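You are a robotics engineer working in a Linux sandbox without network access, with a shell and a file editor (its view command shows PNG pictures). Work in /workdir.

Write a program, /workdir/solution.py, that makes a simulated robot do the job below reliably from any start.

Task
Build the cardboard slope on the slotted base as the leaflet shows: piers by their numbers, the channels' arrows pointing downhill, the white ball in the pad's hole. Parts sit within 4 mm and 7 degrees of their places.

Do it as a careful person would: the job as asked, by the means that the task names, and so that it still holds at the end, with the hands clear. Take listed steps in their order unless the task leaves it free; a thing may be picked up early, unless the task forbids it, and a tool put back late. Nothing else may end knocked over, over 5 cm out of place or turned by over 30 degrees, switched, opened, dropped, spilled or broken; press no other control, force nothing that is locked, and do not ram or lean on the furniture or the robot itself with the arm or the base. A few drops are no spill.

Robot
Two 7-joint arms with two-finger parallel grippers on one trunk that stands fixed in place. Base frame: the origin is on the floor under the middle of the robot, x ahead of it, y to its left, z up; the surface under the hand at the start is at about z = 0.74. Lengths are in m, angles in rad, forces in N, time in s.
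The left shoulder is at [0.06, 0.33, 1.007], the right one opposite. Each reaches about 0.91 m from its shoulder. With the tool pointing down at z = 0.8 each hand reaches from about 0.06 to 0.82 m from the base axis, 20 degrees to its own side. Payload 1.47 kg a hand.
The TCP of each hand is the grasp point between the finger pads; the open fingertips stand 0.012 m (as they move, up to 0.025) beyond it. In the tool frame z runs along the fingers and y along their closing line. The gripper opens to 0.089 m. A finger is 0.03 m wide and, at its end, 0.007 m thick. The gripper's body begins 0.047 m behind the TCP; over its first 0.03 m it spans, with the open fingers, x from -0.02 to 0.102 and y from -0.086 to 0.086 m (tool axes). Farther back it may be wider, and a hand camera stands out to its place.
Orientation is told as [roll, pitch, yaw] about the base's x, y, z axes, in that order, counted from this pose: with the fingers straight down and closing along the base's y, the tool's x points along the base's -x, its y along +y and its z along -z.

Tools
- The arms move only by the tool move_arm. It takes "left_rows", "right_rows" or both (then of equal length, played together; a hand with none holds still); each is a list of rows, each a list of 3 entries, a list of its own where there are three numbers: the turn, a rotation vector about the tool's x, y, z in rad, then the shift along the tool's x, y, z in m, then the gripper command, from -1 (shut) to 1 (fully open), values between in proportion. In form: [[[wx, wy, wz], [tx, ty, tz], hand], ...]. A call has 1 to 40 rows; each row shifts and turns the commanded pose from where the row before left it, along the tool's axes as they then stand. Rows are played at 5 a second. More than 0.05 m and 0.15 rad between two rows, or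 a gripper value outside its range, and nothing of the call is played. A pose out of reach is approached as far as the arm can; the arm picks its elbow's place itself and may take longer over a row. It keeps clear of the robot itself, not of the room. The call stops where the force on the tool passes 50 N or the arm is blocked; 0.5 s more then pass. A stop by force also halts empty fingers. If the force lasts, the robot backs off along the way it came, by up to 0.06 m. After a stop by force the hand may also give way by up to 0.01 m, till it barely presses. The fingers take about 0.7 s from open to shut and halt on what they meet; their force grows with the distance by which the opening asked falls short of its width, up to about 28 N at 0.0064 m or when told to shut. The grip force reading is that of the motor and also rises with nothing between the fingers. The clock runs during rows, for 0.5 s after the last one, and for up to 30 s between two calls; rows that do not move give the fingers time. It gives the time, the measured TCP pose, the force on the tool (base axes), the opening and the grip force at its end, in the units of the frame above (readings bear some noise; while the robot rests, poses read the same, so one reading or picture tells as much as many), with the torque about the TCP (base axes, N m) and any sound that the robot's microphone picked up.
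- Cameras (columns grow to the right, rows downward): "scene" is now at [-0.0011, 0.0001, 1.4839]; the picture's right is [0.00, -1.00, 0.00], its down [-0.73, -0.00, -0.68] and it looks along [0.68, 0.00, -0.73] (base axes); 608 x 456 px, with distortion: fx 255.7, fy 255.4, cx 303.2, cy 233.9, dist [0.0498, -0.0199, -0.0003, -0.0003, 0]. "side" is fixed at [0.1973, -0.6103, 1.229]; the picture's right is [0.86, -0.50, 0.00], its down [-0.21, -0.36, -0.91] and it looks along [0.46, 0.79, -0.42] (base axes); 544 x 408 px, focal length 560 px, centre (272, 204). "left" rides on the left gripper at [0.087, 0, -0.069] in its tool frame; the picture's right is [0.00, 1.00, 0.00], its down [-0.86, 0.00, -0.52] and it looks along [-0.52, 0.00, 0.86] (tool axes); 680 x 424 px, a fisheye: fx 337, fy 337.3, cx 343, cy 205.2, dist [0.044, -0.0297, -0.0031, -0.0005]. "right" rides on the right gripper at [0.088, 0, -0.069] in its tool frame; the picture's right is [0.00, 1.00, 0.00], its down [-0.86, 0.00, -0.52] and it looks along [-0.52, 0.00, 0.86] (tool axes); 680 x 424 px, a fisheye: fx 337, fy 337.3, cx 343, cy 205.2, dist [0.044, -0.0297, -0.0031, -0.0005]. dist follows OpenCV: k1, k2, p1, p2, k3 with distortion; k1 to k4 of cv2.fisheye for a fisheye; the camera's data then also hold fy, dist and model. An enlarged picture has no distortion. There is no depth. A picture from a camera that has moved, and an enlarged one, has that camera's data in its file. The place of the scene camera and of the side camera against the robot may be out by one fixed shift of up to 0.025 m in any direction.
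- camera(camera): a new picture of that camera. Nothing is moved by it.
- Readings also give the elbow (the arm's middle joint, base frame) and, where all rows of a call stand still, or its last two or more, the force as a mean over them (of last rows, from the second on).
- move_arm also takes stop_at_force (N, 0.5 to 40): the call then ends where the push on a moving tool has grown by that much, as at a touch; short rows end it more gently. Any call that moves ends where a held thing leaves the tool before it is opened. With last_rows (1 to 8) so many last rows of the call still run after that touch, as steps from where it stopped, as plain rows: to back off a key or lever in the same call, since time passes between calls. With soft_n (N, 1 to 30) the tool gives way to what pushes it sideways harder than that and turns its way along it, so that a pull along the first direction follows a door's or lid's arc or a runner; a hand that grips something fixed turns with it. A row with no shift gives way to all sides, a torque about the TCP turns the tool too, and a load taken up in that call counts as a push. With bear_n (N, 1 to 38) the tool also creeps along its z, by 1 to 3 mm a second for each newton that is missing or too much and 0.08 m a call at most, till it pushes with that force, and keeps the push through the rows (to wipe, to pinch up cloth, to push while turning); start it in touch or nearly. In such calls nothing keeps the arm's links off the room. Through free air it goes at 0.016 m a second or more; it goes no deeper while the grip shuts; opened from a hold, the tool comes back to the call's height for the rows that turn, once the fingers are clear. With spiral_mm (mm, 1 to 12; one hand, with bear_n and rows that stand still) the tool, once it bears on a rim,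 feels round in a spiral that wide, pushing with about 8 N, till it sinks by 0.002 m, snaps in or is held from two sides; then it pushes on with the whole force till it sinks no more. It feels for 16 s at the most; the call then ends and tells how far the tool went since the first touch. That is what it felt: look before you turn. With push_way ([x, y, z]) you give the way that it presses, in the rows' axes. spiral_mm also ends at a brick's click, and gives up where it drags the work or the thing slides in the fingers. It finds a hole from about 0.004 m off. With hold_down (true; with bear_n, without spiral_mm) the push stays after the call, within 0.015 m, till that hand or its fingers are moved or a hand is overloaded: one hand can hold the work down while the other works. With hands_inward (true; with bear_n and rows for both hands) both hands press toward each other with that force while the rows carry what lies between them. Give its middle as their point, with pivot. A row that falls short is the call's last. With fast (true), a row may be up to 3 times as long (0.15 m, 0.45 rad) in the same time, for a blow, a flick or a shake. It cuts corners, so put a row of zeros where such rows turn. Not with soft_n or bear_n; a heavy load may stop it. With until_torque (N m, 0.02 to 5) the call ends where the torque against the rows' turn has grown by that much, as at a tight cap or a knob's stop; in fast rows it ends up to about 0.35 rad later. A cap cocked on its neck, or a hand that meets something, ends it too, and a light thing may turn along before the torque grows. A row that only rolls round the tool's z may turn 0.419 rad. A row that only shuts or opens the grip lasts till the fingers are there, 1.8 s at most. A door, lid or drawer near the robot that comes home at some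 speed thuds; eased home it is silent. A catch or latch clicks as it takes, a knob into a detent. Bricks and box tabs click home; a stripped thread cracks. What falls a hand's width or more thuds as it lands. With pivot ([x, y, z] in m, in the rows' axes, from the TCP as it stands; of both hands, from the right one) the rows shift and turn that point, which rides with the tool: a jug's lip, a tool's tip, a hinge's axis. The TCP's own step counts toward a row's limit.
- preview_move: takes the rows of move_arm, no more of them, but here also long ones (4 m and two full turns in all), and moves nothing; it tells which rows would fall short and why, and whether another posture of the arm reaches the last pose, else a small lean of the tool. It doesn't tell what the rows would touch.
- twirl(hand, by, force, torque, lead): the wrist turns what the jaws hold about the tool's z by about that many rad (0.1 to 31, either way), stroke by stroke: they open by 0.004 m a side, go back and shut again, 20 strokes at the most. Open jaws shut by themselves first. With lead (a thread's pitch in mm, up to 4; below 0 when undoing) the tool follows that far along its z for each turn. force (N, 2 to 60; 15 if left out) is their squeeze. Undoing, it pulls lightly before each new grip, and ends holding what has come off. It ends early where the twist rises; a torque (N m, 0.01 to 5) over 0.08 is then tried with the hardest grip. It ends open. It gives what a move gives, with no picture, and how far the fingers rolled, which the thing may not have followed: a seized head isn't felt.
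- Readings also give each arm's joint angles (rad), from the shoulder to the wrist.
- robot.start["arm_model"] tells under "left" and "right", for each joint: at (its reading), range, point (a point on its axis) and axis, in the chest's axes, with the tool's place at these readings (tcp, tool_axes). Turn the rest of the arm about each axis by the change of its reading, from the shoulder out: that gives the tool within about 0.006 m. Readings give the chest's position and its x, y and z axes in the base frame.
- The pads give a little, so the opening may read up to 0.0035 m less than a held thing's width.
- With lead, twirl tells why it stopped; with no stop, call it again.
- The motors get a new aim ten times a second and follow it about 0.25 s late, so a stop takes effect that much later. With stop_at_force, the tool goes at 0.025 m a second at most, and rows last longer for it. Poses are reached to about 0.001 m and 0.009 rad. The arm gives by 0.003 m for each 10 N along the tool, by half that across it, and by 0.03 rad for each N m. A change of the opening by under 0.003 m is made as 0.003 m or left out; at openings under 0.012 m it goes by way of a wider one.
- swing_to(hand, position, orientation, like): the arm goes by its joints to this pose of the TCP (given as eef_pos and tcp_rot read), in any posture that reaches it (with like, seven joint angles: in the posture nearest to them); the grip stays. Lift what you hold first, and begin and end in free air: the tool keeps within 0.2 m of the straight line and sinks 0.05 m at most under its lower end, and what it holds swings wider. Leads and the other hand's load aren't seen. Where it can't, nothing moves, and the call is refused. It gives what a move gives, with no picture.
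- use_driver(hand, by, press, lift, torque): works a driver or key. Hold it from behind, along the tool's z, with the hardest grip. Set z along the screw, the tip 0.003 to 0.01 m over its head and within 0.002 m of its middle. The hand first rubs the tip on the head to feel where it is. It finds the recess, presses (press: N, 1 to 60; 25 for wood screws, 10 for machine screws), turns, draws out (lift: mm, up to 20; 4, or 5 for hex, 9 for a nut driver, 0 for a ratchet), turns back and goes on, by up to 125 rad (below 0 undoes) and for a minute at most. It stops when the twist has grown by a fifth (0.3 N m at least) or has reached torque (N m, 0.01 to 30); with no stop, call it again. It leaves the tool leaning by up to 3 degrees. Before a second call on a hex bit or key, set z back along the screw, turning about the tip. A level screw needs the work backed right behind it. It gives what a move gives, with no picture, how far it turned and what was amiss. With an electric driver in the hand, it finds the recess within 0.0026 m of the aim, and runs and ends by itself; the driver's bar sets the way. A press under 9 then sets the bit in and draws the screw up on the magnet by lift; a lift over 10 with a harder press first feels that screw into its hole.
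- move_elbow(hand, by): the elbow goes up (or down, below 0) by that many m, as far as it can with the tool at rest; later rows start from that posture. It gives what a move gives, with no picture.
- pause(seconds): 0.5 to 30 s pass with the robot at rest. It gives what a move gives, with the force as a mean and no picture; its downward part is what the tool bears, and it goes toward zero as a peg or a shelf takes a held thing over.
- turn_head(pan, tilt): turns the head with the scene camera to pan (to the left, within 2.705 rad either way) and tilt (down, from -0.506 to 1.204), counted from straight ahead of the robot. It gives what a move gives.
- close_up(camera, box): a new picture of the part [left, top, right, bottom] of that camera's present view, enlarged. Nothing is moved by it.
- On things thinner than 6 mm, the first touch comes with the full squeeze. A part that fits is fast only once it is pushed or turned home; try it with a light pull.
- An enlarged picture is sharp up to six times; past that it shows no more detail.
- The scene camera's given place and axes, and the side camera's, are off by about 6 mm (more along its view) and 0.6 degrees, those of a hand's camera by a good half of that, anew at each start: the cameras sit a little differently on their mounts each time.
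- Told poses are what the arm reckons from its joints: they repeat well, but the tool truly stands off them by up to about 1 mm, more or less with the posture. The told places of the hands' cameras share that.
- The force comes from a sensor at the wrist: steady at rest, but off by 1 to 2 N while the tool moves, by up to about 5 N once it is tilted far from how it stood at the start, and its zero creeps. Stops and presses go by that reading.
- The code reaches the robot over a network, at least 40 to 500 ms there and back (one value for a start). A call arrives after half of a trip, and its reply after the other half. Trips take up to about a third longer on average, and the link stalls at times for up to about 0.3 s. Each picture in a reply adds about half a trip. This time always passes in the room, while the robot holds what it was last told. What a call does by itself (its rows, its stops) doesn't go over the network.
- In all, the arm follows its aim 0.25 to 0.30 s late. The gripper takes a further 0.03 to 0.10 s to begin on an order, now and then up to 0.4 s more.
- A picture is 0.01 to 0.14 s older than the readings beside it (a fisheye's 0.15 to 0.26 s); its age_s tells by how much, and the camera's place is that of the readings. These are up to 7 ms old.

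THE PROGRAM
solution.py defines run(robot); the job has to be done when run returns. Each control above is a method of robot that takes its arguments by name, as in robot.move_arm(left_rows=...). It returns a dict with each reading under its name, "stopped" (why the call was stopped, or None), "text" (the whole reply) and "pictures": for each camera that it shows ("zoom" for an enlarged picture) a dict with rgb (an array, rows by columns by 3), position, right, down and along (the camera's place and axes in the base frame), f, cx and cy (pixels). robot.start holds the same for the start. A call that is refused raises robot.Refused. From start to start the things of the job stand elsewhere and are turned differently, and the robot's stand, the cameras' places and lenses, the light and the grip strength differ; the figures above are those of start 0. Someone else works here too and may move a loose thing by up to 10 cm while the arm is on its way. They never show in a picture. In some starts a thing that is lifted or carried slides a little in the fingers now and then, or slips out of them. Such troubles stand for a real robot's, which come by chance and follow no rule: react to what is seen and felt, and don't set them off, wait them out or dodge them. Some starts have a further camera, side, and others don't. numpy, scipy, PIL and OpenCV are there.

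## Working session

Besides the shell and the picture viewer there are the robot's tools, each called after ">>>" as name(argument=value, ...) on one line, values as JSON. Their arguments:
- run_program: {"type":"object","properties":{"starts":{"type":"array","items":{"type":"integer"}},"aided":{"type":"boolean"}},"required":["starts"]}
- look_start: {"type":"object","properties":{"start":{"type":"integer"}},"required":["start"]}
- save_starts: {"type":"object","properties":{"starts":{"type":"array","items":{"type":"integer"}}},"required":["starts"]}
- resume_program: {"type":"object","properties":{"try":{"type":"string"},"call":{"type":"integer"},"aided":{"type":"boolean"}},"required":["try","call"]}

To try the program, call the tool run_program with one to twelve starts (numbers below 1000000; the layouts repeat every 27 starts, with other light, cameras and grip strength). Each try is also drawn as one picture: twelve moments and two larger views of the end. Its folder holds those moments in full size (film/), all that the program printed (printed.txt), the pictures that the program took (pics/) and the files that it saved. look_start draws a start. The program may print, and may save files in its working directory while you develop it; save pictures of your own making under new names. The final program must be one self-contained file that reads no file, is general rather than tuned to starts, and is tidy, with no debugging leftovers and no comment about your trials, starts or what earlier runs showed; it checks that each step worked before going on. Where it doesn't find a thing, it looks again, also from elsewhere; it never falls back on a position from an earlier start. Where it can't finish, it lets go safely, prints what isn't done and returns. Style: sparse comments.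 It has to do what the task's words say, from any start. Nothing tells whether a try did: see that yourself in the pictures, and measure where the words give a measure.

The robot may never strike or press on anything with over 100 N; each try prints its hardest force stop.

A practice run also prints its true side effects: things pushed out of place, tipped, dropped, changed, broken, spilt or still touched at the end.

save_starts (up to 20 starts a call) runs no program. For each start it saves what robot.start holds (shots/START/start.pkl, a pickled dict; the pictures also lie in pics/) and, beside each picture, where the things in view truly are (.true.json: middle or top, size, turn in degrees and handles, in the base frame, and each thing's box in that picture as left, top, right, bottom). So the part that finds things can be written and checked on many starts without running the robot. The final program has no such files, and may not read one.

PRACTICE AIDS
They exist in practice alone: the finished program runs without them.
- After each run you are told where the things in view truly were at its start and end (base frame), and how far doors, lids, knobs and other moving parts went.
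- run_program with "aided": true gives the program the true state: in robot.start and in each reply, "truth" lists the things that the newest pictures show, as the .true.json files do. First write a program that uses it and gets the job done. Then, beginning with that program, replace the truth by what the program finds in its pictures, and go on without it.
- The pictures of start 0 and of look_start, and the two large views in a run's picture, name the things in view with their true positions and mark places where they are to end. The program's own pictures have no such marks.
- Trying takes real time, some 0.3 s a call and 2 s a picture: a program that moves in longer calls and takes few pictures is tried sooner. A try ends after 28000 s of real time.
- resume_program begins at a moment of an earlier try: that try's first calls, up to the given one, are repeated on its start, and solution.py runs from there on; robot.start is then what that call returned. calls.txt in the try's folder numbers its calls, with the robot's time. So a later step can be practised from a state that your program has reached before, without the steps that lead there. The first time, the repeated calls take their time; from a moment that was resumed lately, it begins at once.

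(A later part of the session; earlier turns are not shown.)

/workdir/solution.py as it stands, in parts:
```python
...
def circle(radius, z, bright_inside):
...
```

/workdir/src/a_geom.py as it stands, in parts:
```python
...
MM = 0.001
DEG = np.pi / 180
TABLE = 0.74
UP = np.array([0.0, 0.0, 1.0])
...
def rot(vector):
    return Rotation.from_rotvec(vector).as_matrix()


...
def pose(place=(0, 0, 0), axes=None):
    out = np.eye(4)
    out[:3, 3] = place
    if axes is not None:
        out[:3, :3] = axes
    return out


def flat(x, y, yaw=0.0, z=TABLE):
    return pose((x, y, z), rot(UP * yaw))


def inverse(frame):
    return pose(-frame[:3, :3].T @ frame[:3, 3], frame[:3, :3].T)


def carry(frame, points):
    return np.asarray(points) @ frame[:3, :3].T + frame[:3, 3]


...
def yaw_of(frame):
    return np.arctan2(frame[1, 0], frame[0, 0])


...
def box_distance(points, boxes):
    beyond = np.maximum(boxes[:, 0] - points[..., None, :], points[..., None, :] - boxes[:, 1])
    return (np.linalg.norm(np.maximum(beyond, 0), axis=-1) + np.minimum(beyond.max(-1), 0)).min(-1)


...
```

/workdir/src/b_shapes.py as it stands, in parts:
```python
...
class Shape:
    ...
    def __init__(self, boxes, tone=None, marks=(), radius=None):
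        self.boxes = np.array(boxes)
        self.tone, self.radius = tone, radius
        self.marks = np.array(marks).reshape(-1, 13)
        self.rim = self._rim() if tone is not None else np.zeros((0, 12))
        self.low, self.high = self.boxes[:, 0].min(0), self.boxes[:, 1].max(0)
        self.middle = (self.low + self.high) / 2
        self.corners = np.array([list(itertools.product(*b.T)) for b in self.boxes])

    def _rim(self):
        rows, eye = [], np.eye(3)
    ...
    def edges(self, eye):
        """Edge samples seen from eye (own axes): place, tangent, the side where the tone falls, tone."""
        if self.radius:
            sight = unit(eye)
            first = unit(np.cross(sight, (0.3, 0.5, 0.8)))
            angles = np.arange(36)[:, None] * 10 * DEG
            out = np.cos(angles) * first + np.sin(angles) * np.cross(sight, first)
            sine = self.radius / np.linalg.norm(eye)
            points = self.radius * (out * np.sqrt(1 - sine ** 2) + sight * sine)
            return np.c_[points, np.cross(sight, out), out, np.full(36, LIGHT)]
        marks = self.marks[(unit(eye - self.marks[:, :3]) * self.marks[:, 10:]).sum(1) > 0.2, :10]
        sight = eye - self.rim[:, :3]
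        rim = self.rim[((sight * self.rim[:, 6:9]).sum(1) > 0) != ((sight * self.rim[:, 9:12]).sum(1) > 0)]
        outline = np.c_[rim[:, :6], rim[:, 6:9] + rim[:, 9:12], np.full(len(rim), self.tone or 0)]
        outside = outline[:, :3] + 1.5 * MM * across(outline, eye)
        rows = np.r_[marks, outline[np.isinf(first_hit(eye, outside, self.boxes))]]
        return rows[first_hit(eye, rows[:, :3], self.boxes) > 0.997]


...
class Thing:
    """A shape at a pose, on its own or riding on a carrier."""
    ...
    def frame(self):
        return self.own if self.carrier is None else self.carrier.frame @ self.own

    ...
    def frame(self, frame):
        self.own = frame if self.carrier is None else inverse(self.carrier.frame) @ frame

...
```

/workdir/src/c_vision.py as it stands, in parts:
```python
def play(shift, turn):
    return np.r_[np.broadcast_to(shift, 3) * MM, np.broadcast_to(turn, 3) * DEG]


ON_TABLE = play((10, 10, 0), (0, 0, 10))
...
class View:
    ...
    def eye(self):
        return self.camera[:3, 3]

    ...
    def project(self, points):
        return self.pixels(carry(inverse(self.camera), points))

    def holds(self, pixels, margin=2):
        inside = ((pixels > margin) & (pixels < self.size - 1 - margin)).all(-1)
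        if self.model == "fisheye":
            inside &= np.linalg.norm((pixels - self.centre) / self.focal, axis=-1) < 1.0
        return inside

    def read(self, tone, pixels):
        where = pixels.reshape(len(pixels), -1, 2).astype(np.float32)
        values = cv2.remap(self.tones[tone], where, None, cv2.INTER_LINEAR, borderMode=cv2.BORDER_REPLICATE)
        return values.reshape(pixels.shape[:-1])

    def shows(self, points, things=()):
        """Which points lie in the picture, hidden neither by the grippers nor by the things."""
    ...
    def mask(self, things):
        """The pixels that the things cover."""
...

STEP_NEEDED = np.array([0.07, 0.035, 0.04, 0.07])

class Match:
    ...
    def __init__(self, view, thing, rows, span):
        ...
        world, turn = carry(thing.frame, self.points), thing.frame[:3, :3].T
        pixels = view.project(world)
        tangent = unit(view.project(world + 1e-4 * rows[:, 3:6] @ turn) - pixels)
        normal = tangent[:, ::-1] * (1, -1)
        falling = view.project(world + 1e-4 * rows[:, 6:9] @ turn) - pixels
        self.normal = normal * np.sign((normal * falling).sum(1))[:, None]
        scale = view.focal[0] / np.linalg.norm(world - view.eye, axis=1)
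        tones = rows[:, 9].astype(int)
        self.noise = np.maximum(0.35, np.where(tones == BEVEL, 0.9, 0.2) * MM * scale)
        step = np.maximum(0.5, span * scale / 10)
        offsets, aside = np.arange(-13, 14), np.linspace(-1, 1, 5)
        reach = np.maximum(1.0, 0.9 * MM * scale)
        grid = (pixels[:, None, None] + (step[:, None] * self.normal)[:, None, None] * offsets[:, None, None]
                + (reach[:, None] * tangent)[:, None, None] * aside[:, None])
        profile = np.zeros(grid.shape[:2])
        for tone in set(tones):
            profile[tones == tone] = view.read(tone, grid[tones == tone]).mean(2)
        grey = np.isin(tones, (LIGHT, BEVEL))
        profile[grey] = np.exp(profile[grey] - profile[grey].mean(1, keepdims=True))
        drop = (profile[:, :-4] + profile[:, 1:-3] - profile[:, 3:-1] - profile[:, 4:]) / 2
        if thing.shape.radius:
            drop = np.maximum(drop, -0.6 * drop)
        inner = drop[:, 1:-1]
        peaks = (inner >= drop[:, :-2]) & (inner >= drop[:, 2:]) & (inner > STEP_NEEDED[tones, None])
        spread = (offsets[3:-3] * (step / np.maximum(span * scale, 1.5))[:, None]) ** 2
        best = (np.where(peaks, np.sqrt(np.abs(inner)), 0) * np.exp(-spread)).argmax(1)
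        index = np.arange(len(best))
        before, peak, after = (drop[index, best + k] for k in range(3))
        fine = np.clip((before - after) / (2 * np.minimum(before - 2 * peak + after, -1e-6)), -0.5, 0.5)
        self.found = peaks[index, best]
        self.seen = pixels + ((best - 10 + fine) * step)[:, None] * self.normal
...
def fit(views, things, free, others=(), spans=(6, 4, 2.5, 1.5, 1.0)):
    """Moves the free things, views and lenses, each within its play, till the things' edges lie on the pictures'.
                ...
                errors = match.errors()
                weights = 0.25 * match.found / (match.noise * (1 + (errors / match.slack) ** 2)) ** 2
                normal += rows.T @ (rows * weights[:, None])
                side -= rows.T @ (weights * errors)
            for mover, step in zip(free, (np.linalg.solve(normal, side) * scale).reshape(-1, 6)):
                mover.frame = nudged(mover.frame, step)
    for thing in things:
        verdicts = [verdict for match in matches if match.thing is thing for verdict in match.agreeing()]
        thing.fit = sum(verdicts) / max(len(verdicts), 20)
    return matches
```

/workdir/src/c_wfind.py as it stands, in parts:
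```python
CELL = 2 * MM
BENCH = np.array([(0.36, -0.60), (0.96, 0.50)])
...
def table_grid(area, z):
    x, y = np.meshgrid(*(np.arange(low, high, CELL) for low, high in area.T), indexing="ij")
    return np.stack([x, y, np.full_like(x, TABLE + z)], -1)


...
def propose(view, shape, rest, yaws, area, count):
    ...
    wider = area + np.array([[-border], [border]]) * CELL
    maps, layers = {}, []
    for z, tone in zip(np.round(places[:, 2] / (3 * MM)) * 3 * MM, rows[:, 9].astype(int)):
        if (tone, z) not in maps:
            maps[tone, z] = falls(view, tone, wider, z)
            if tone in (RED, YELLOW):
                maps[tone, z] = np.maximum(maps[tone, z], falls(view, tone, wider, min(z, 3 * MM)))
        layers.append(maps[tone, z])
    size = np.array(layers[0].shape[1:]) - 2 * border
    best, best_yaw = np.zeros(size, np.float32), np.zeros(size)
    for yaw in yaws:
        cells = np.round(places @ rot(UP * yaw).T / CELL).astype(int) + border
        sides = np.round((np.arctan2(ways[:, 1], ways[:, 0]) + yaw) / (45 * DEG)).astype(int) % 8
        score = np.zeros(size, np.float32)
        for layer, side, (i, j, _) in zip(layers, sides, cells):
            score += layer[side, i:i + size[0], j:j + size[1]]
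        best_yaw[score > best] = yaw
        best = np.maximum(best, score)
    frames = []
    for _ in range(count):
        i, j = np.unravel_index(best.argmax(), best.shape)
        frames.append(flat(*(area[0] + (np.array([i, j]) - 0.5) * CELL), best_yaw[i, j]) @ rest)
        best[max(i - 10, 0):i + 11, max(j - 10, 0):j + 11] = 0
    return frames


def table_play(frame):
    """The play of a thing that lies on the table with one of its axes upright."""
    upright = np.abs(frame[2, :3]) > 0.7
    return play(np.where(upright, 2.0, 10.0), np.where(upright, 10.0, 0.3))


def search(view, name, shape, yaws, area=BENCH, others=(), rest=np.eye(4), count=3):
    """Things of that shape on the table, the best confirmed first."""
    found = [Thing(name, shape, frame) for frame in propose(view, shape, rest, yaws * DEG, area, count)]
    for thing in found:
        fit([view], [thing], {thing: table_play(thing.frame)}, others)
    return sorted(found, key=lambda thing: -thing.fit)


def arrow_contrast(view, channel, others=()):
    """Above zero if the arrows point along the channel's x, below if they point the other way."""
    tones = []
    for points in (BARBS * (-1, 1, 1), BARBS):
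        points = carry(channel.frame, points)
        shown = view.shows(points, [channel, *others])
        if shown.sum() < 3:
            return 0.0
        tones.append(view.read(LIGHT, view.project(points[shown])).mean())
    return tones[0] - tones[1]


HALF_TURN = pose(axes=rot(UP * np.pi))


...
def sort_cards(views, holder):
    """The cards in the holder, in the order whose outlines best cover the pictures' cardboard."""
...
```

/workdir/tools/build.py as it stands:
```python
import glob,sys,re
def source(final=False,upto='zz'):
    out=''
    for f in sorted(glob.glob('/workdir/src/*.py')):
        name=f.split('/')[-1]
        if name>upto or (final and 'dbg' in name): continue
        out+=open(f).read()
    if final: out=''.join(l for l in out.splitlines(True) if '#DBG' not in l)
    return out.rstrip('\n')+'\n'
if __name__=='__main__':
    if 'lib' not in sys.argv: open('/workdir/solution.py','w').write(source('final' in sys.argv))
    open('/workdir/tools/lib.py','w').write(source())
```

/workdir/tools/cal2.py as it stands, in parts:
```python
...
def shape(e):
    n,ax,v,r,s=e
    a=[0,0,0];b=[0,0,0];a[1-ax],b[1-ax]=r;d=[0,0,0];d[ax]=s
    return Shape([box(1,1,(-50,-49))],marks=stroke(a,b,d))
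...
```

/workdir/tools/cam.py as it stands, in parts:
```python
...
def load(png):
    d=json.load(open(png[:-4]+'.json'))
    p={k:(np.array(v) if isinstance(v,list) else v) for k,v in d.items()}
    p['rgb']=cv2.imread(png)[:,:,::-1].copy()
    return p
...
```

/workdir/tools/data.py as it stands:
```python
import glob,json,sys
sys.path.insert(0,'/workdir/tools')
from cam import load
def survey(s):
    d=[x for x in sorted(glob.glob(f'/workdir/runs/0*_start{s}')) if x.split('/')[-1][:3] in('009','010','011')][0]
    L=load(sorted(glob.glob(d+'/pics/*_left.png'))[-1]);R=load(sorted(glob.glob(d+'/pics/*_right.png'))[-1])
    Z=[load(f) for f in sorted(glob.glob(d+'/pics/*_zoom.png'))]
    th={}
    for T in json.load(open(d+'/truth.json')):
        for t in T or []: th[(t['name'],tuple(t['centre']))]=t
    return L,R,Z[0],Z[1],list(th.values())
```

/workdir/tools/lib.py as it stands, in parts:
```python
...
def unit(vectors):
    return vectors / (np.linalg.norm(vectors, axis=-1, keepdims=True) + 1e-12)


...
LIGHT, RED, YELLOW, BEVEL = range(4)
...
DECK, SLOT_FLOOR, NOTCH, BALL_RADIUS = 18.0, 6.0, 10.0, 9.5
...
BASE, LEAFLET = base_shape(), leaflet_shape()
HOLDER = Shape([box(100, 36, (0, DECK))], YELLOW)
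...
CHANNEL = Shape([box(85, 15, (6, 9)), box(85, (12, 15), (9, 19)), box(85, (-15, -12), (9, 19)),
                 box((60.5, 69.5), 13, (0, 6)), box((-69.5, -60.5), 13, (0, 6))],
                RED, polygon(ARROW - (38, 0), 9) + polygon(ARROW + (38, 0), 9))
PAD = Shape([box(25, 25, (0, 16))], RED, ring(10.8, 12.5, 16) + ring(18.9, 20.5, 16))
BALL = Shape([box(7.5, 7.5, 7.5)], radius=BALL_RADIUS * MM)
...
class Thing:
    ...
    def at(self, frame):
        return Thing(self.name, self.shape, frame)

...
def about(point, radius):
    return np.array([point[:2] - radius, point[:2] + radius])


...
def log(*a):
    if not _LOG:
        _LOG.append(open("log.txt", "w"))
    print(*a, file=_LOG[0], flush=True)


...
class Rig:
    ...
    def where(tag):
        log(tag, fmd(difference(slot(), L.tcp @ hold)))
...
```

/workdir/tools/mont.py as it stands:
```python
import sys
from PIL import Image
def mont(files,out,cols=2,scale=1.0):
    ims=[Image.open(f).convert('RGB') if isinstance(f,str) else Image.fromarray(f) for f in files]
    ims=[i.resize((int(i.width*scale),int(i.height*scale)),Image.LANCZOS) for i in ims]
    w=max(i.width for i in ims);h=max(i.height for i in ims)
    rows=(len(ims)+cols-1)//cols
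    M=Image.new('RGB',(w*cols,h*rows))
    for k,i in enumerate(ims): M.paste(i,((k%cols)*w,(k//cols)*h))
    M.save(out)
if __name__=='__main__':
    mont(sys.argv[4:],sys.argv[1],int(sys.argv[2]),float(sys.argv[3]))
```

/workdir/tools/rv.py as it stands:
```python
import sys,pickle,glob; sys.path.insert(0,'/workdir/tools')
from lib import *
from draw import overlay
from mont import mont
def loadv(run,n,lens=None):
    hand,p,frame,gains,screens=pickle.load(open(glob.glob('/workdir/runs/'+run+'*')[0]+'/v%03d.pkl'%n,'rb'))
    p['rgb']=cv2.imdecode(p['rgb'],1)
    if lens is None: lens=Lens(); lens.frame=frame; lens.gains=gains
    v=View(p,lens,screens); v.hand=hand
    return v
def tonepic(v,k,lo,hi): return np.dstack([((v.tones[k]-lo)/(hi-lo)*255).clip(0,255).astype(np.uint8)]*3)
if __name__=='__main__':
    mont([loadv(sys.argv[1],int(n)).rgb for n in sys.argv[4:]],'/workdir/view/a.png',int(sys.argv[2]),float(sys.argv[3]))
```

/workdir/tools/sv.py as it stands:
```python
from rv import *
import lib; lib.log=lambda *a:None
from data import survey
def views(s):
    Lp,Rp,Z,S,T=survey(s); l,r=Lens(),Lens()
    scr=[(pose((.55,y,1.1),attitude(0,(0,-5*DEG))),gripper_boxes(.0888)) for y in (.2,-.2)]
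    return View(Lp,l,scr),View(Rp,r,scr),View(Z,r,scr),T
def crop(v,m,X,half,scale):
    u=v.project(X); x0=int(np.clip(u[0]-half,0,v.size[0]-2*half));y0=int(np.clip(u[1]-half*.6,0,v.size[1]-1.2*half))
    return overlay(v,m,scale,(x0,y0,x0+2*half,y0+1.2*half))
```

View /workdir/view/a.png

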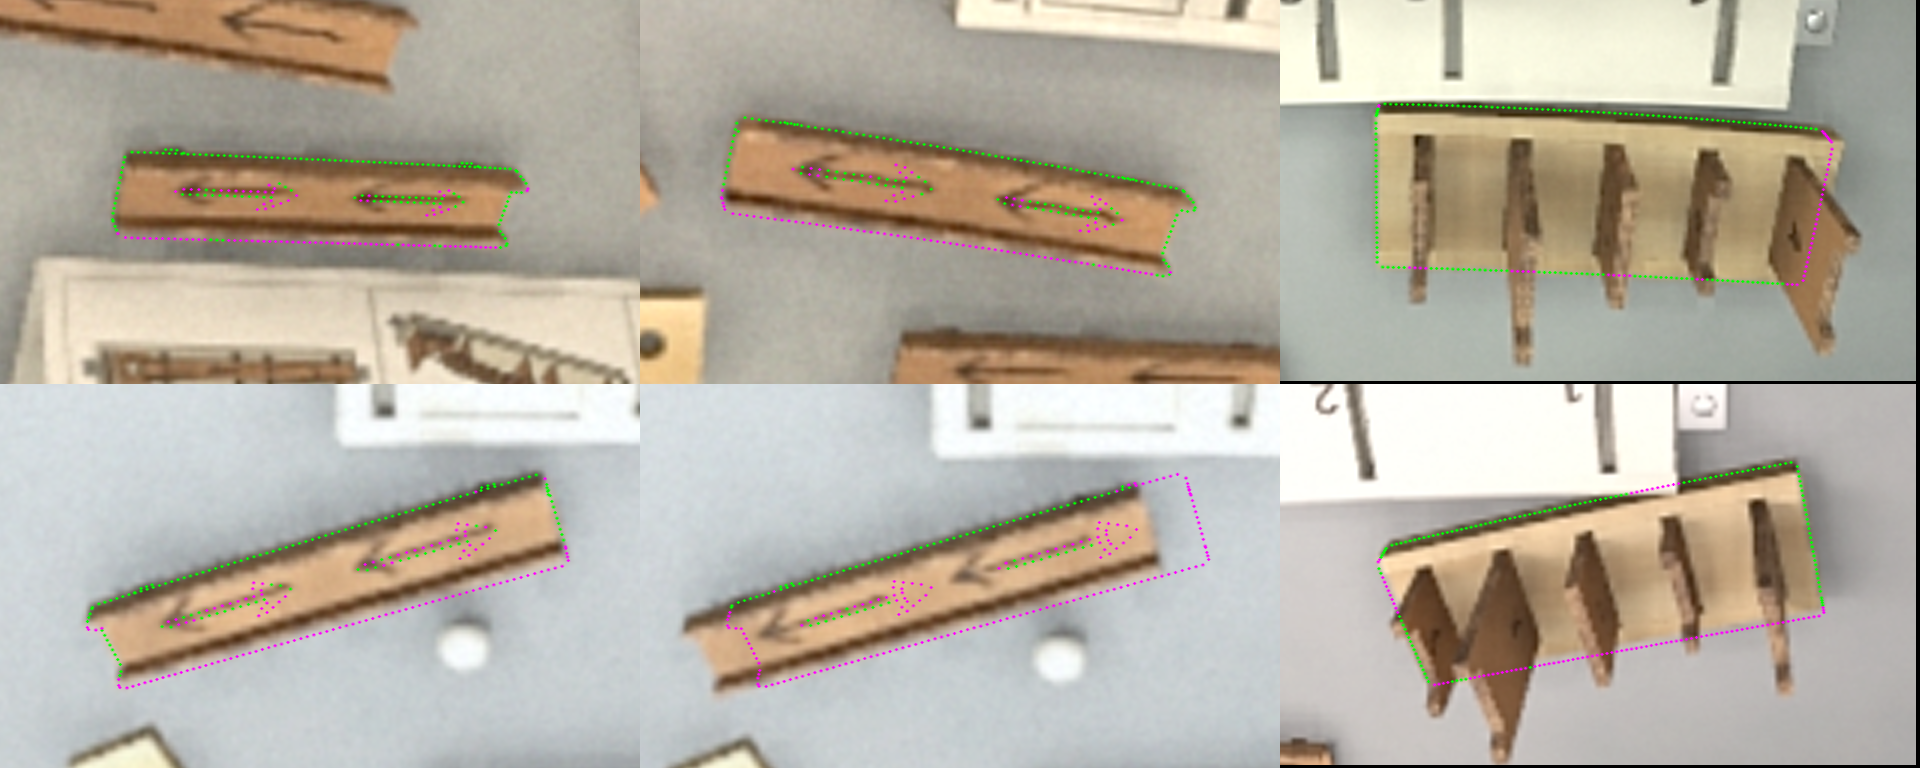

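```bash
cd /workdir; python - <<'E'
s=open('src/c_vision.py').read()
s=s.replace("self.noise = np.maximum(0.35, np.where(tones == BEVEL, 0.9, 0.2) * MM * scale)","self.noise = np.maximum(EDGE_BLUR[tones], EDGE_DOUBT[tones] * scale)")
s=s.replace("STEP_NEEDED = np.array([0.07, 0.035, 0.04, 0.07])","""# By tone: the least step that makes an edge, and how unsure its place is, in pixels and in metres.
STEP_NEEDED = np.array([0.07, 0.035, 0.04, 0.07])
EDGE_BLUR = np.array([0.45, 0.7, 0.7, 0.45])
EDGE_DOUBT = np.array([0.2, 0.25, 0.3, 0.9]) * MM""")
open('src/c_vision.py','w').write(s)
s=open('src/c_wfind.py').read()
a=s.index("    frames = []\n    for _ in range(count):"); b=s.index("def table_play")
s=s[:a]+'''    frames, grid = [], table_grid(area - CELL / 2, 0)[:size[0], :size[1]]
    for _ in range(count):
        cell = np.unravel_index(best.argmax(), best.shape)
        frames.append(flat(*grid[cell][:2], best_yaw[cell]) @ rest)
        local = carry(inverse(frames[-1]), grid[..., :2] @ np.eye(2, 3) + UP * carry(frames[-1], shape.middle)[2])
        best[box_distance(local, np.array([[shape.low, shape.high]])) < 8 * MM] = 0
    return frames


'''+s[b:]
s=s.replace("    size = np.array(layers[0].shape[1:]) - 2 * border\n","    grid = table_grid(area - CELL / 2, 0)\n    size = np.minimum(np.array(layers[0].shape[1:]) - 2 * border, grid.shape[:2])\n")
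s=s.replace("    frames, grid = [], table_grid(area - CELL / 2, 0)[:size[0], :size[1]]\n","    frames, grid = [], grid[:size[0], :size[1]]\n")
s=s.replace('''        fit([view], [thing], {thing: table_play(thing.frame)}, others)
    return sorted(found, key=lambda thing: -thing.fit)
''','''        refit(view, thing, table_play(thing.frame), others)
    return sorted(found, key=lambda thing: -thing.fit)


def refit(view, thing, slack, others, spans=(6, 4, 2.5, 1.5, 1.0)):
    """Fits one thing; a channel is turned to match its arrows, a ball must look white."""
    fit([view], [thing], {thing: slack}, others, spans)
    if thing.shape is CHANNEL and arrow_contrast(view, thing, others) < -0.04:
        thing.frame = thing.frame @ HALF_TURN
        fit([view], [thing], {thing: slack}, others, spans[-3:])
    if thing.shape is BALL and not looks_white(view, thing, others):
        thing.fit = 0.0
    return thing.fit
''')
s=s.replace("        shown = view.shows(points, [channel, *others])\n","        shown = view.shows(points, [channel] + [other for other in others if other.name != channel.name])\n")
s=s.replace('''HALF_TURN = pose(axes=rot(UP * np.pi))
''','''def looks_white(view, ball, others):
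    """Whether the ball's face is even, pale, and lighter than what lies round it."""
    rim = carry(ball.frame, BALL.edges(carry(inverse(ball.frame), view.eye))[:, :3]) - ball.middle
    face, around = (ball.middle + np.concatenate([rim * part for part in parts]) for parts in ((0.1, 0.3, 0.5), (1.6, 2)))
    face = face[view.shows(face, [other for other in others if other.name != ball.name])]
    around = around[view.shows(around)]
    if len(face) < 30 or len(around) < 10:
        return False
    light, red, yellow = (view.read(tone, view.project(face)) for tone in (LIGHT, RED, YELLOW))
    beside = np.median(view.read(LIGHT, view.project(around)))
    log("   white", np.round([np.ptp(light), np.percentile(light, 80) - beside, np.median(red), np.median(yellow)], 2))  #DBG
    return np.ptp(light) < 0.6 and np.percentile(light, 80) > beside and np.median(red) < 0.08 and np.median(yellow) < 0.11


def search_ball(view, area=BENCH, others=(), count=6):
    """White balls on the table, the best confirmed first."""
    grid = table_grid(area, 12 * MM)
    pixels = view.project(grid)
    light, red, yellow = (view.read(tone, pixels) for tone in (LIGHT, RED, YELLOW))
    offsets = np.round([(8 * np.cos(angle), 8 * np.sin(angle)) for angle in np.arange(12) * 30 * DEG]).astype(int)
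    around = np.sort([np.roll(cv2.blur(light, (2, 2)), offset, (0, 1)) for offset in offsets], 0)[-3]
    pale = cv2.blur(np.maximum(red, yellow * 0.7), (3, 3)) < 0.08
    inner = cv2.erode(cv2.blur(light, (3, 3)), np.ones((2, 2)))
    score = np.where(pale & view.holds(pixels, 8), inner - around, -1)
    found = []
    while len(found) < count and score.max() > -0.05:
        spot = grid[np.unravel_index(score.argmax(), score.shape)]
        score[np.linalg.norm(grid - spot, axis=-1) < 14 * MM] = -1
        if view.shows(spot[None], [other for other in others if other.shape is not BALL])[0]:
            found.append(Thing("ball", BALL, flat(*spot[:2], 0, TABLE + BALL_RADIUS * MM)))
            refit(view, found[-1], play((5, 5, 0), 0), others, (4, 2.5, 1.5))
    return sorted(found, key=lambda thing: -thing.fit)


def clutter_map(views, things):
    """Points of the table where every view that shows them has colour or edges that the things don't explain."""
    grid = table_grid(BENCH, 8 * MM)
    votes, looks = np.zeros((2, *grid.shape[:2]))
    for view in views:
        pixels = view.project(grid)
        light, red, yellow = (view.read(tone, pixels) for tone in (LIGHT, RED, YELLOW))
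        known = cv2.remap(view.mask(things), pixels.astype(np.float32), None, cv2.INTER_NEAREST)
        open_table = view.shows(grid.reshape(-1, 3)).reshape(known.shape) & (cv2.dilate(known, np.ones((9, 9))) == 0)
        odd = (cv2.morphologyEx(light, cv2.MORPH_GRADIENT, np.ones((3, 3))) > 0.2) | (np.hypot(red, yellow) > 0.12)
        votes += open_table & (cv2.dilate(np.uint8(odd & open_table), np.ones((3, 3))) > 0)
        looks += open_table
    taken = cv2.morphologyEx(np.uint8((votes == looks) & (looks > 0)), cv2.MORPH_OPEN, np.ones((3, 3)))
    return grid[::2, ::2][taken[::2, ::2] > 0]


HALF_TURN = pose(axes=rot(UP * np.pi))
''')
open('src/c_wfind.py','w').write(s)
E
python tools/build.py lib; cat > tools/t4.py <<'E'
from sv import *
import time
for s in map(int,sys.argv[1:]):
    VL,VR,VZ,T=views(s); t0=time.time()
    def err(th,name,sym):
        c=min([t for t in T if t['name']==name],key=lambda t:np.linalg.norm(th.middle-t['centre']))
        return '%.2f d%.0f a%.0f'%(th.fit,1000*np.linalg.norm((th.middle-c['centre'])[:2]),(yaw_of(th.frame)/DEG-c['yaw']+sym/2)%sym-sym/2)
    print(s,end=' ')
    b=search(VL,'base',BASE,np.arange(-130,-49,1.5),np.array([(.42,-.25),(.78,.3)]),count=1)[0]; print('B%.2f'%b.fit,np.round(b.frame[:2,3],2),end=' ')
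    for V in (VL,VR):
        bb=b.at(b.frame); fit([V],[bb],{bb:ON_TABLE},spans=(12,8,5,3,2,1)); V.base=bb
    VR.lens.frame=inverse(VR.told)@b.frame@inverse(VR.base.frame)@VR.told
    h=search(VL,'holder',HOLDER,np.arange(-180,0,3),others=[b]); print('H',err(h[0],'pier holder',180),end=' ')
    cs=sort_cards([VL,VR],h[0]); print(''.join(c.name[-1] for c in cs),end=' ')
    lf=search(VR,'leaf',LEAFLET,np.arange(-110,-69,1.5),np.array([(.65,-.8),(1,.3)]),count=3)
    print('L',np.round([x.fit for x in lf],2),end=' ')
    for i,x in enumerate(lf): x.name='leaf%d'%i
    K=[b,h[0],*cs,*lf[:2]]
    p=search(VR,'pad',PAD,np.arange(0,90,6),others=K); print('P',err(p[0],'target pad',90),round(p[1].fit,2),end=' ')
    c=search(VR,'ch',CHANNEL,np.arange(0,180,3),others=K,count=3)
    for x in c[:2]: print('C',err(x,'card channel',360),end=' ')
    print('%.2f'%c[2].fit,end=' ')
    c[1].name='ch2'; K+=[p[0],*c[:2]]
    o=search_ball(VR,others=K); print('O',err(o[0],'white ball',1)[:-3],np.round([x.fit for x in o[1:2]],2),end=' ')
    K.append(o[0]); cl=clutter_map([VL,VR],K)
    print('%.1fs'%(time.time()-t0))
    pickle.dump(([(t.name,t.frame) for t in K],cl),open('/workdir/view/lay%d.pkl'%s,'wb'))
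    im=np.ascontiguousarray(VR.rgb).copy()
    for u in VR.project(cl).round().astype(int): cv2.circle(im,tuple(map(int,u)),1,(255,0,0),-1)
    cv2.imwrite('/workdir/view/cl%d.png'%s,im[:300,:,::-1])
E
cd tools; (python t4.py $(seq 0 13) > /tmp/o1 & python t4.py $(seq 14 26) >/tmp/o2; wait); cat /tmp/o1 /tmp/o2; python mont.py ../view/a.png 3 0.9 $(for s in 0 4 7 10 12 14 19 22 26; do echo ../view/cl$s.png; done)
```

```text
0 B1.00 [0.56 0.13] H 0.83 d2 a-0 24p13 L [0.89 0.87 0.49] P 0.95 d9 a-1 0.18 C 0.82 d7 a-0 C 0.77 d7 a-1 0.28 O 0.58 d248 [0.44] 5.4s
1 B1.00 [0.56 0.13] H 0.81 d4 a0 24p13 L [0.93 0.9  0.48] P 0.98 d4 a-1 0.19 C 0.86 d5 a1 C 0.75 d4 a1 0.26 O 0.50 d222 [0.5] 5.6s
2 B0.99 [0.56 0.03] H 0.86 d8 a0 24p13 L [0.93 0.92 0.56] P 0.95 d6 a0 0.18 C 0.91 d7 a0 C 0.75 d7 a0 0.00 O 0.61 d3 [0.58] 5.3s
3 B0.98 [0.56 0.03] H 0.87 d6 a-1 24p13 L [0.94 0.9  0.43] P 0.97 d2 a-0 0.19 C 0.88 d3 a0 C 0.77 d2 a-0 0.34 O 0.53 d2 [0.39] 5.0s
4 B1.00 [ 0.57 -0.03] H 0.87 d15 a-0 24p13 L [0.94 0.92 0.33] P 0.95 d4 a1 0.18 C 0.87 d6 a1 C 0.78 d5 a2 0.00 O 0.71 d294 [0.6] 5.7s
5 B0.98 [0.56 0.08] H 0.81 d5 a-0 24p13 L [0.94 0.93 0.46] P 1.00 d2 a0 0.2 C 0.80 d3 a0 C 0.78 d3 a-0 0.00 O 0.58 d260 [0.44] 5.8s
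6 B0.99 [0.56 0.03] H 0.88 d5 a-0 24p13 L [0.93 0.91 0.43] P 0.98 d6 a0 0.16 C 0.79 d6 a0 C 0.77 d7 a0 0.25 O 0.58 d67 [0.5] 5.8s
7 B0.99 [0.56 0.03] H 0.84 d3 a0 24p13 L [0.94 0.93 0.41] P 1.00 d1 a0 0.2 C 0.83 d2 a-0 C 0.78 d2 a0 0.29 O 0.53 d3 [0.42] 5.3s
8 B1.00 [0.61 0.08] H 0.86 d3 a0 24p13 L [0.94 0.89 0.6 ] P 1.00 d4 a0 0.2 C 0.92 d4 a0 C 0.81 d4 a0 0.29 O 0.54 d710 [0.53] 6.1s
9 B1.00 [0.56 0.13] H 0.84 d3 a-0 24p13 L [0.94 0.94 0.46] P 0.99 d1 a-0 0.23 C 0.89 d3 a-0 C 0.84 d2 a-0 0.00 O 0.75 d256 [0.53] 6.7s
10 B1.00 [0.56 0.03] H 0.85 d5 a0 24p13 L [0.94 0.8  0.33] P 1.00 d5 a-0 0.19 C 0.84 d5 a-0 C 0.83 d6 a0 0.00 O 0.64 d86 [0.5] 5.1s
11 B1.00 [0.56 0.03] H 0.86 d5 a-0 24p13 L [0.93 0.92 0.4 ] P 1.00 d6 a-0 0.21 C 0.93 d4 a-1 C 0.92 d6 a0 0.80 O 0.67 d256 [0.61] 4.6s
12 B1.00 [0.56 0.03] H 0.86 d4 a0 24p13 L [0.92 0.84 0.51] P 0.91 d7 a-0 0.15 C 0.78 d8 a-0 C 0.78 d6 a1 0.22 O 0.65 d281 [0.54] 5.1s
13 B1.00 [0.55 0.03] H 0.88 d7 a0 24p13 L [0.94 0.94 0.51] P 0.97 d6 a1 0.18 C 0.81 d8 a0 C 0.80 d8 a1 0.00 O 0.53 d163 [0.5] 4.6s
14 B1.00 [ 0.56 -0.02] H 0.88 d4 a-0 24p13 L [0.96 0.9  0.69] P 0.99 d2 a-1 0.21 C 0.82 d4 a0 C 0.70 d3 a-0 0.00 O 0.56 d4 [0.42] 5.1s
15 B0.99 [0.56 0.08] H 0.83 d4 a0 24p13 L [0.92 0.9  0.47] P 1.00 d4 a-0 0.2 C 0.92 d3 a-0 C 0.86 d1 a0 0.00 O 0.64 d238 [0.56] 5.3s
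16 B0.99 [0.56 0.03] H 0.88 d6 a-0 24p13 L [0.94 0.91 0.4 ] P 0.99 d4 a-0 0.19 C 0.77 d5 a-0 C 0.76 d5 a-0 0.00 O 0.58 d251 [0.5] 5.2s
17 B0.99 [0.56 0.03] H 0.80 d1 a-0 24p13 L [0.94 0.93 0.4 ] P 1.00 d1 a0 0.18 C 0.96 d1 a0 C 0.91 d1 a0 0.00 O 0.67 d161 [0.5] 5.3s
18 B0.99 [0.57 0.08] H 0.90 d9 a0 24p13 L [0.92 0.9  0.45] P 1.00 d12 a0 0.17 C 0.85 d13 a0 C 0.77 d12 a1 0.18 O 0.56 d284 [0.47] 6.2s
19 B1.00 [0.55 0.13] H 0.87 d6 a0 24p13 L [0.94 0.93 0.48] P 1.00 d11 a-0 0.19 C 0.93 d10 a0 C 0.83 d9 a0 0.35 O 0.50 d255 [0.47] 5.2s
20 B1.00 [ 0.61 -0.03] H 0.86 d6 a0 24p13 L [0.94 0.92 0.7 ] P 0.98 d7 a0 0.2 C 0.93 d6 a0 C 0.71 d6 a1 0.00 O 0.56 d6 [0.56] 5.9s
21 B0.99 [ 0.56 -0.07] H 0.83 d3 a-0 24p13 L [0.94 0.87 0.54] P 0.99 d2 a0 0.2 C 0.87 d2 a-1 C 0.75 d1 a0 0.23 O 0.53 d0 [0.39] 5.9s
22 B1.00 [0.57 0.03] H 0.88 d10 a-0 24p13 L [0.94 0.83 0.42] P 0.98 d9 a1 0.19 C 0.93 d9 a-0 C 0.83 d11 a1 0.00 O 0.67 d110 [0.56] 5.6s
23 B1.00 [0.56 0.03] H 0.85 d1 a-0 24p13 L [0.94 0.92 0.36] P 0.91 d2 a1 0.15 C 0.92 d2 a-0 C 0.67 d3 a0 0.20 O 0.47 d2 [0.47] 6.5s
24 B0.99 [0.56 0.03] H 0.83 d2 a0 24p13 L [0.93 0.91 0.54] P 0.99 d4 a0 0.2 C 0.76 d261 a164 C 0.73 d3 a-1 0.72 O 0.64 d311 [0.44] 5.5s
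25 B1.00 [0.56 0.13] H 0.83 d4 a-1 24p13 L [0.93 0.92 0.54] P 0.90 d2 a0 0.18 C 0.79 d2 a-0 C 0.66 d2 a-1 0.21 O 0.56 d230 [0.5] 5.3s
26 B1.00 [ 0.61 -0.02] H 0.86 d5 a0 24p13 L [0.96 0.89 0.54] P 0.99 d6 a-0 0.2 C 0.90 d7 a1 C 0.70 d5 a-0 0.19 O 0.83 d95 [0.61] 4.7s
```

View /workdir/view/a.png

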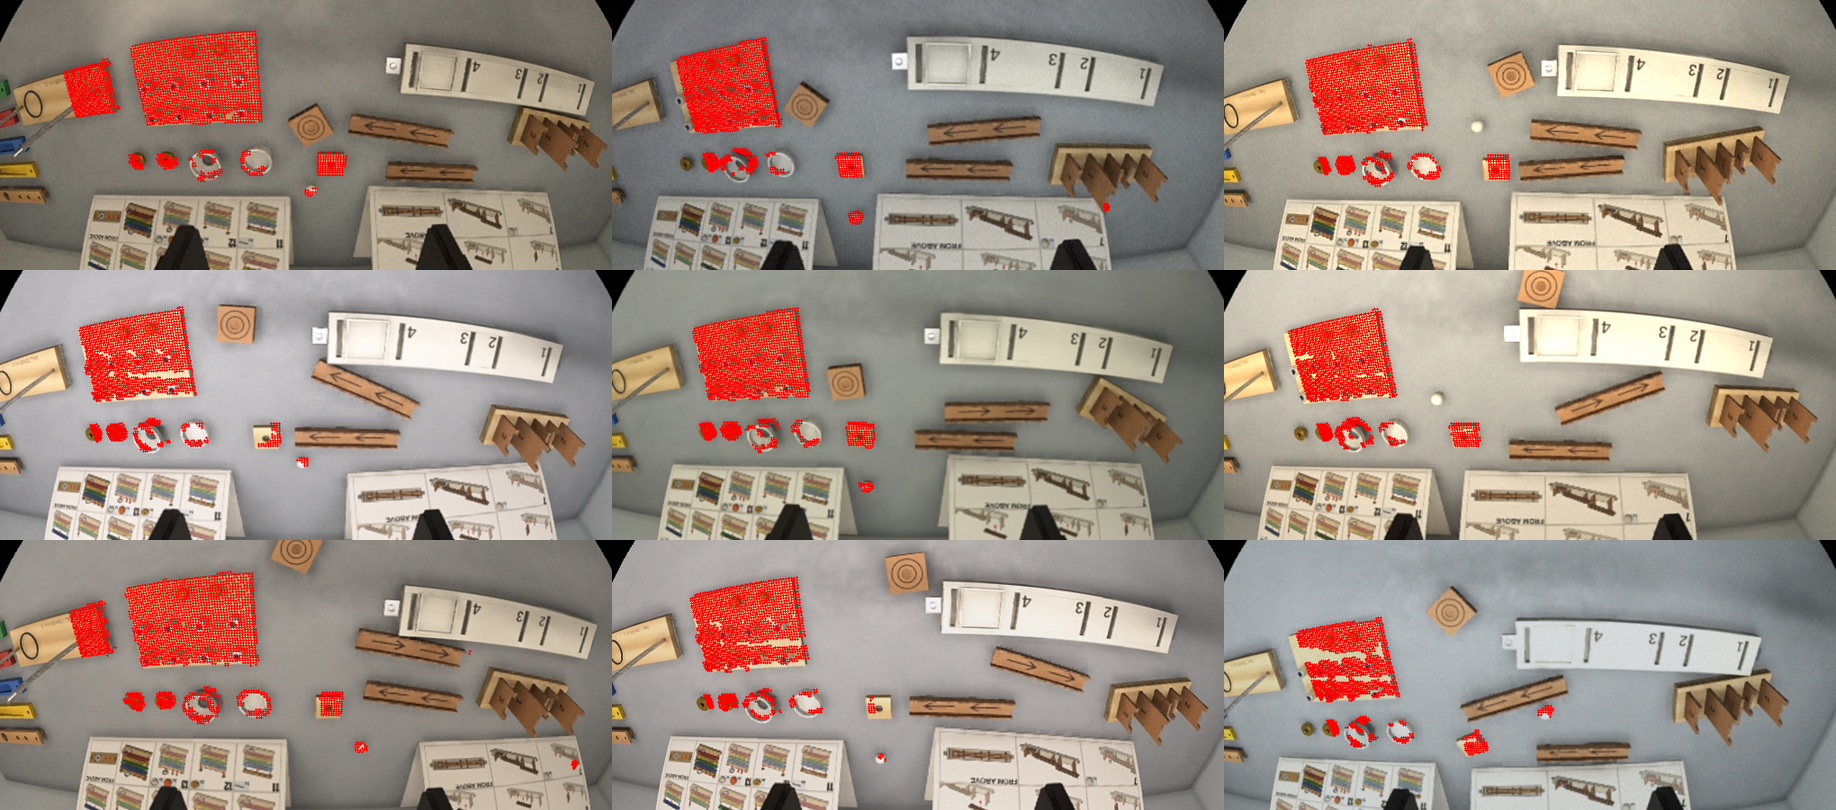

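```bash
cd /workdir/tools; cat > t5.py <<'E'
from sv import *
ims=[];ims2=[]
for s in (0,2,4,9,10,11,14,18,22,26):
    VL,VR,VZ,T=views(s)
    c=[t for t in T if t['name']=='white ball'][0]['centre']
    x=search_ball(VZ,about(np.array(c),0.03),count=1)[0]
    m=fit([VZ],[x],{x:play((5,5,0),0)},spans=(4,2.5,1.5)); ims.append(crop(VZ,m,x.middle,30,5)); print(s,x.fit,end='; ')
mont(ims,'/workdir/view/a.png',5,1)
E
python t5.py
```

```text
0 0.8333333333333334; 2 0.6666666666666666; 4 0.5277777777777778; 9 0.5555555555555556; 10 0.4722222222222222; 11 0.8611111111111112; 14 0.75; 18 0.5277777777777778; 22 0.5555555555555556; 26 0.5277777777777778; 
```

View /workdir/view/a.png

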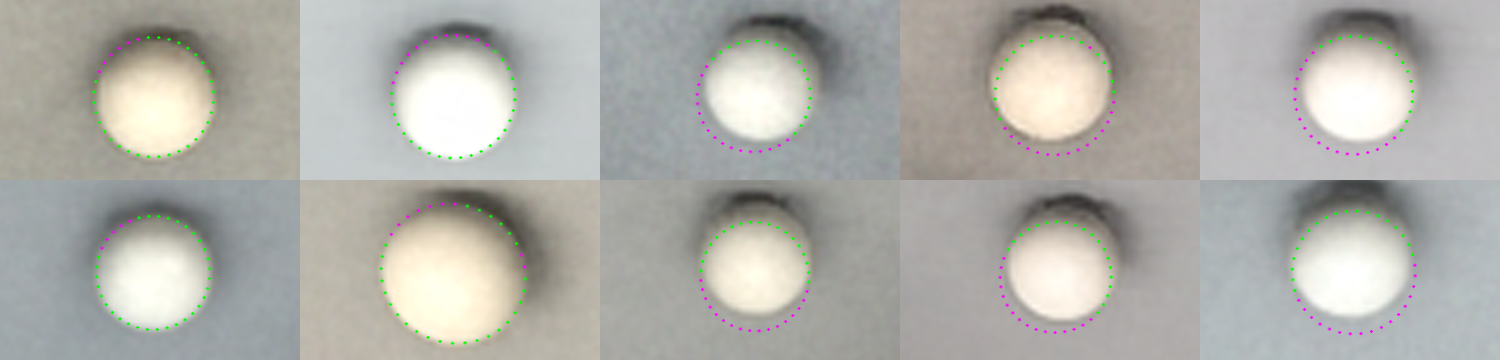

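```bash
cd /workdir; python - <<'E'
s=open('src/b_shapes.py').read()
s=s.replace("""            angles = np.arange(36)[:, None] * 10 * DEG
""","""            angles = np.arange(48)[:, None] * 7.5 * DEG
""").replace("return np.c_[points, np.cross(sight, out), out, np.full(36, LIGHT)]","return np.c_[points, np.cross(sight, out), out, np.full(48, LIGHT)][out[:, 2] > -0.06]")
open('src/b_shapes.py','w').write(s)
s=open('src/c_vision.py').read()
s=s.replace("""        if thing.shape.radius:
            drop = np.maximum(drop, -0.6 * drop)
""","")
s=s.replace("""        thing.fit = sum(verdicts) / max(len(verdicts), 20)
""","""        thing.fit = sum(verdicts) / max(len(verdicts), thing.shape.enough)
""")
open('src/c_vision.py','w').write(s)
s=open('src/b_shapes.py').read()
s=s.replace("""        self.corners = np.array([list(itertools.product(*b.T)) for b in self.boxes])
""","""        self.corners = np.array([list(itertools.product(*b.T)) for b in self.boxes])
        self.enough = 20 if radius else max(25, 0.3 * len(self.edges(UP)))
""")
open('src/b_shapes.py','w').write(s)
s=open('src/c_wfind.py').read()
s=s.replace("""    rim = carry(ball.frame, BALL.edges(carry(inverse(ball.frame), view.eye))[:, :3]) - ball.middle
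""","""    angles = np.arange(24)[:, None] * 15 * DEG
    first = unit(np.cross(view.eye - ball.middle, (1, 0, 0)))
    rim = BALL.radius * (np.cos(angles) * first + np.sin(angles) * unit(np.cross(view.eye - ball.middle, first)))
""").replace("if len(face) < 30 or","if len(face) < 20 or")
s=s.replace("""            refit(view, found[-1], play((5, 5, 0), 0), others, (4, 2.5, 1.5))
    return sorted(found, key=lambda thing: -thing.fit)""","""            found[-1].score = score0[np.unravel_index(np.linalg.norm(grid - spot, axis=-1).argmin(), score.shape)]  #DBG
            refit(view, found[-1], play((5, 5, 0), 0), others, (4, 2.5, 1.5))
    return sorted(found, key=lambda thing: -thing.fit)""").replace("    found = []\n    while len(found)","    score0 = score.copy()  #DBG\n    found = []\n    while len(found)")
open('src/c_wfind.py','w').write(s)
E
python tools/build.py lib; cd tools; cat > t5.py <<'E'
from sv import *
import lib
for s in range(27):
    VL,VR,VZ,T=views(s)
    K=[Thing(n,sh,f) for n,f in pickle.load(open('/workdir/view/lay%d.pkl'%s,'rb'))[0] for sh in [{'base':BASE,'leaf0':LEAFLET,'leaf1':LEAFLET}.get(n)] if sh]
    c=np.array([t for t in T if t['name']=='white ball'][0]['centre'])
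    print(s,end=' ')
    for V in (VR,VZ):
        o=search_ball(V,others=K,count=8)
        print(' '.join(('*' if np.linalg.norm(x.middle-c)<.02 else '')+'%.2f/%.2f'%(x.fit,x.score) for x in o[:4] if x.fit),end='  |  ')
    x=[x for x in o if np.linalg.norm(x.middle-c)<.02]
    lib.log=lambda *a:print(a[1],end='')
    if x: looks_white(VZ,x[0],[])
    lib.log=lambda *a:None
    print()
E
python t5.py
```

```text
0 *0.88/0.46 0.74/0.54 0.31/0.20 0.23/0.17  |  *1.00/0.46 0.16/0.27 0.15/0.35  |  [0.37 0.48 0.01 0.02]
1 *0.88/0.34 0.78/0.36 0.31/0.18  |  *1.00/0.40 0.52/0.38 0.33/0.32 0.24/0.25  |  [0.29 0.41 0.02 0.03]
2 *1.00/0.24 0.74/0.21 0.60/0.16 0.56/0.20  |  *1.00/0.27 0.44/0.19 0.25/0.17 0.14/0.29  |  [0.12 0.28 0.02 0.  ]
3 *0.77/0.38 0.75/0.30 0.71/0.28 0.31/0.32  |  *1.00/0.42 0.21/0.33  |  [0.36 0.43 0.02 0.02]
4 *0.96/0.49 0.75/0.27  |  *0.92/0.48 0.67/0.31 0.48/0.12 0.10/0.43  |  [0.36 0.48 0.02 0.02]
5 *0.88/0.41 0.67/0.40 0.54/0.36 0.41/0.38  |  *0.96/0.42 0.38/0.39 0.23/0.42 0.15/0.36  |  [0.35 0.43 0.02 0.02]
6 *0.89/0.37 0.78/0.34 0.62/0.33 0.48/0.19  |  *0.93/0.36 0.32/0.34 0.11/0.33  |  [0.21 0.39 0.02 0.02]
7 *0.96/0.31 0.71/0.32 0.63/0.28 0.52/0.18  |  *0.96/0.34  |  [ 0.18  0.36 -0.01  0.02]
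8 *0.92/0.38 0.70/0.27 0.55/0.21 0.52/0.25  |  *1.00/0.39 0.27/0.22  |  [0.25 0.41 0.02 0.02]
9 *1.00/0.47 0.70/0.54 0.42/0.14  |  *1.00/0.47 0.20/0.26  |  [0.28 0.47 0.02 0.02]
10 *0.96/0.29 0.82/0.22 0.60/0.18 0.59/0.31  |  *0.92/0.31 0.33/0.36 0.32/0.22 0.18/0.12  |  [0.32 0.34 0.01 0.02]
11 *1.00/0.48 0.79/0.30 0.58/0.42 0.31/0.32  |  *1.00/0.49 0.44/0.12 0.35/0.44 0.21/0.50  |  [0.27 0.5  0.02 0.03]
12 0.79/0.35 0.54/0.36 0.40/0.15 0.23/0.37  |  *1.00/0.54 0.44/0.11 0.36/0.29  |  [0.41 0.54 0.02 0.02]
13 *0.88/0.37 0.74/0.38 0.44/0.27 0.44/0.15  |  *1.00/0.40 0.41/0.35 0.29/0.39  |  [0.24 0.42 0.02 0.02]
14 *0.96/0.27 0.36/0.22 0.16/0.14  |  *1.00/0.36 0.64/0.27 0.05/0.08  |  [0.28 0.37 0.01 0.02]
15 *1.00/0.29 0.71/0.29 0.54/0.27 0.33/0.42  |  *1.00/0.32 0.32/0.24 0.26/0.42 0.19/0.27  |  [ 0.23  0.33 -0.02  0.  ]
16 *0.92/0.37 0.70/0.22 0.63/0.32 0.36/0.22  |  *0.92/0.40 0.36/0.10 0.33/0.35 0.17/0.44  |  [0.33 0.42 0.02 0.03]
17 *0.92/0.52 0.82/0.32 0.52/0.17 0.40/0.14  |  *1.00/0.49 0.40/0.11 0.30/0.10 0.25/0.10  |  [0.25 0.52 0.02 0.03]
18 *0.92/0.42 0.70/0.45 0.55/0.17 0.48/0.35  |  *1.00/0.44 0.25/0.37 0.11/0.48 0.08/0.38  |  [0.36 0.45 0.02 0.02]
19 *0.96/0.40 0.81/0.44 0.50/0.42 0.33/0.44  |  *1.00/0.41 0.56/0.48 0.24/0.22 0.11/0.38  |  [0.34 0.41 0.02 0.03]
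20 *0.92/0.23 0.60/0.18 0.54/0.15 0.44/0.19  |  *0.88/0.30  |  [0.21 0.31 0.   0.01]
21 *0.88/0.41 0.45/0.17 0.28/0.22 0.14/0.26  |  *1.00/0.42 0.20/0.08 0.15/0.11 0.05/0.07  |  [0.39 0.42 0.02 0.03]
22 *1.00/0.36 0.68/0.25 0.63/0.25 0.50/0.29  |  *0.96/0.41 0.44/0.25  |  [0.34 0.41 0.01 0.02]
23 *0.96/0.39 0.75/0.26 0.40/0.16  |  *1.00/0.40 0.40/0.12 0.30/0.08  |  [0.37 0.41 0.02 0.03]
24 *0.88/0.47 0.82/0.25 0.40/0.17 0.40/0.15  |  *0.88/0.49 0.48/0.12  |  [0.46 0.49 0.02 0.02]
25 *0.92/0.36 0.78/0.36 0.54/0.34 0.40/0.25  |  *0.92/0.40 0.28/0.23  |  [0.34 0.4  0.02 0.02]
26 *1.00/0.24 0.73/0.21 0.42/0.14 0.38/0.26  |  *0.96/0.34 0.44/0.15 0.15/0.26  |  [0.43 0.37 0.02 0.02]
```

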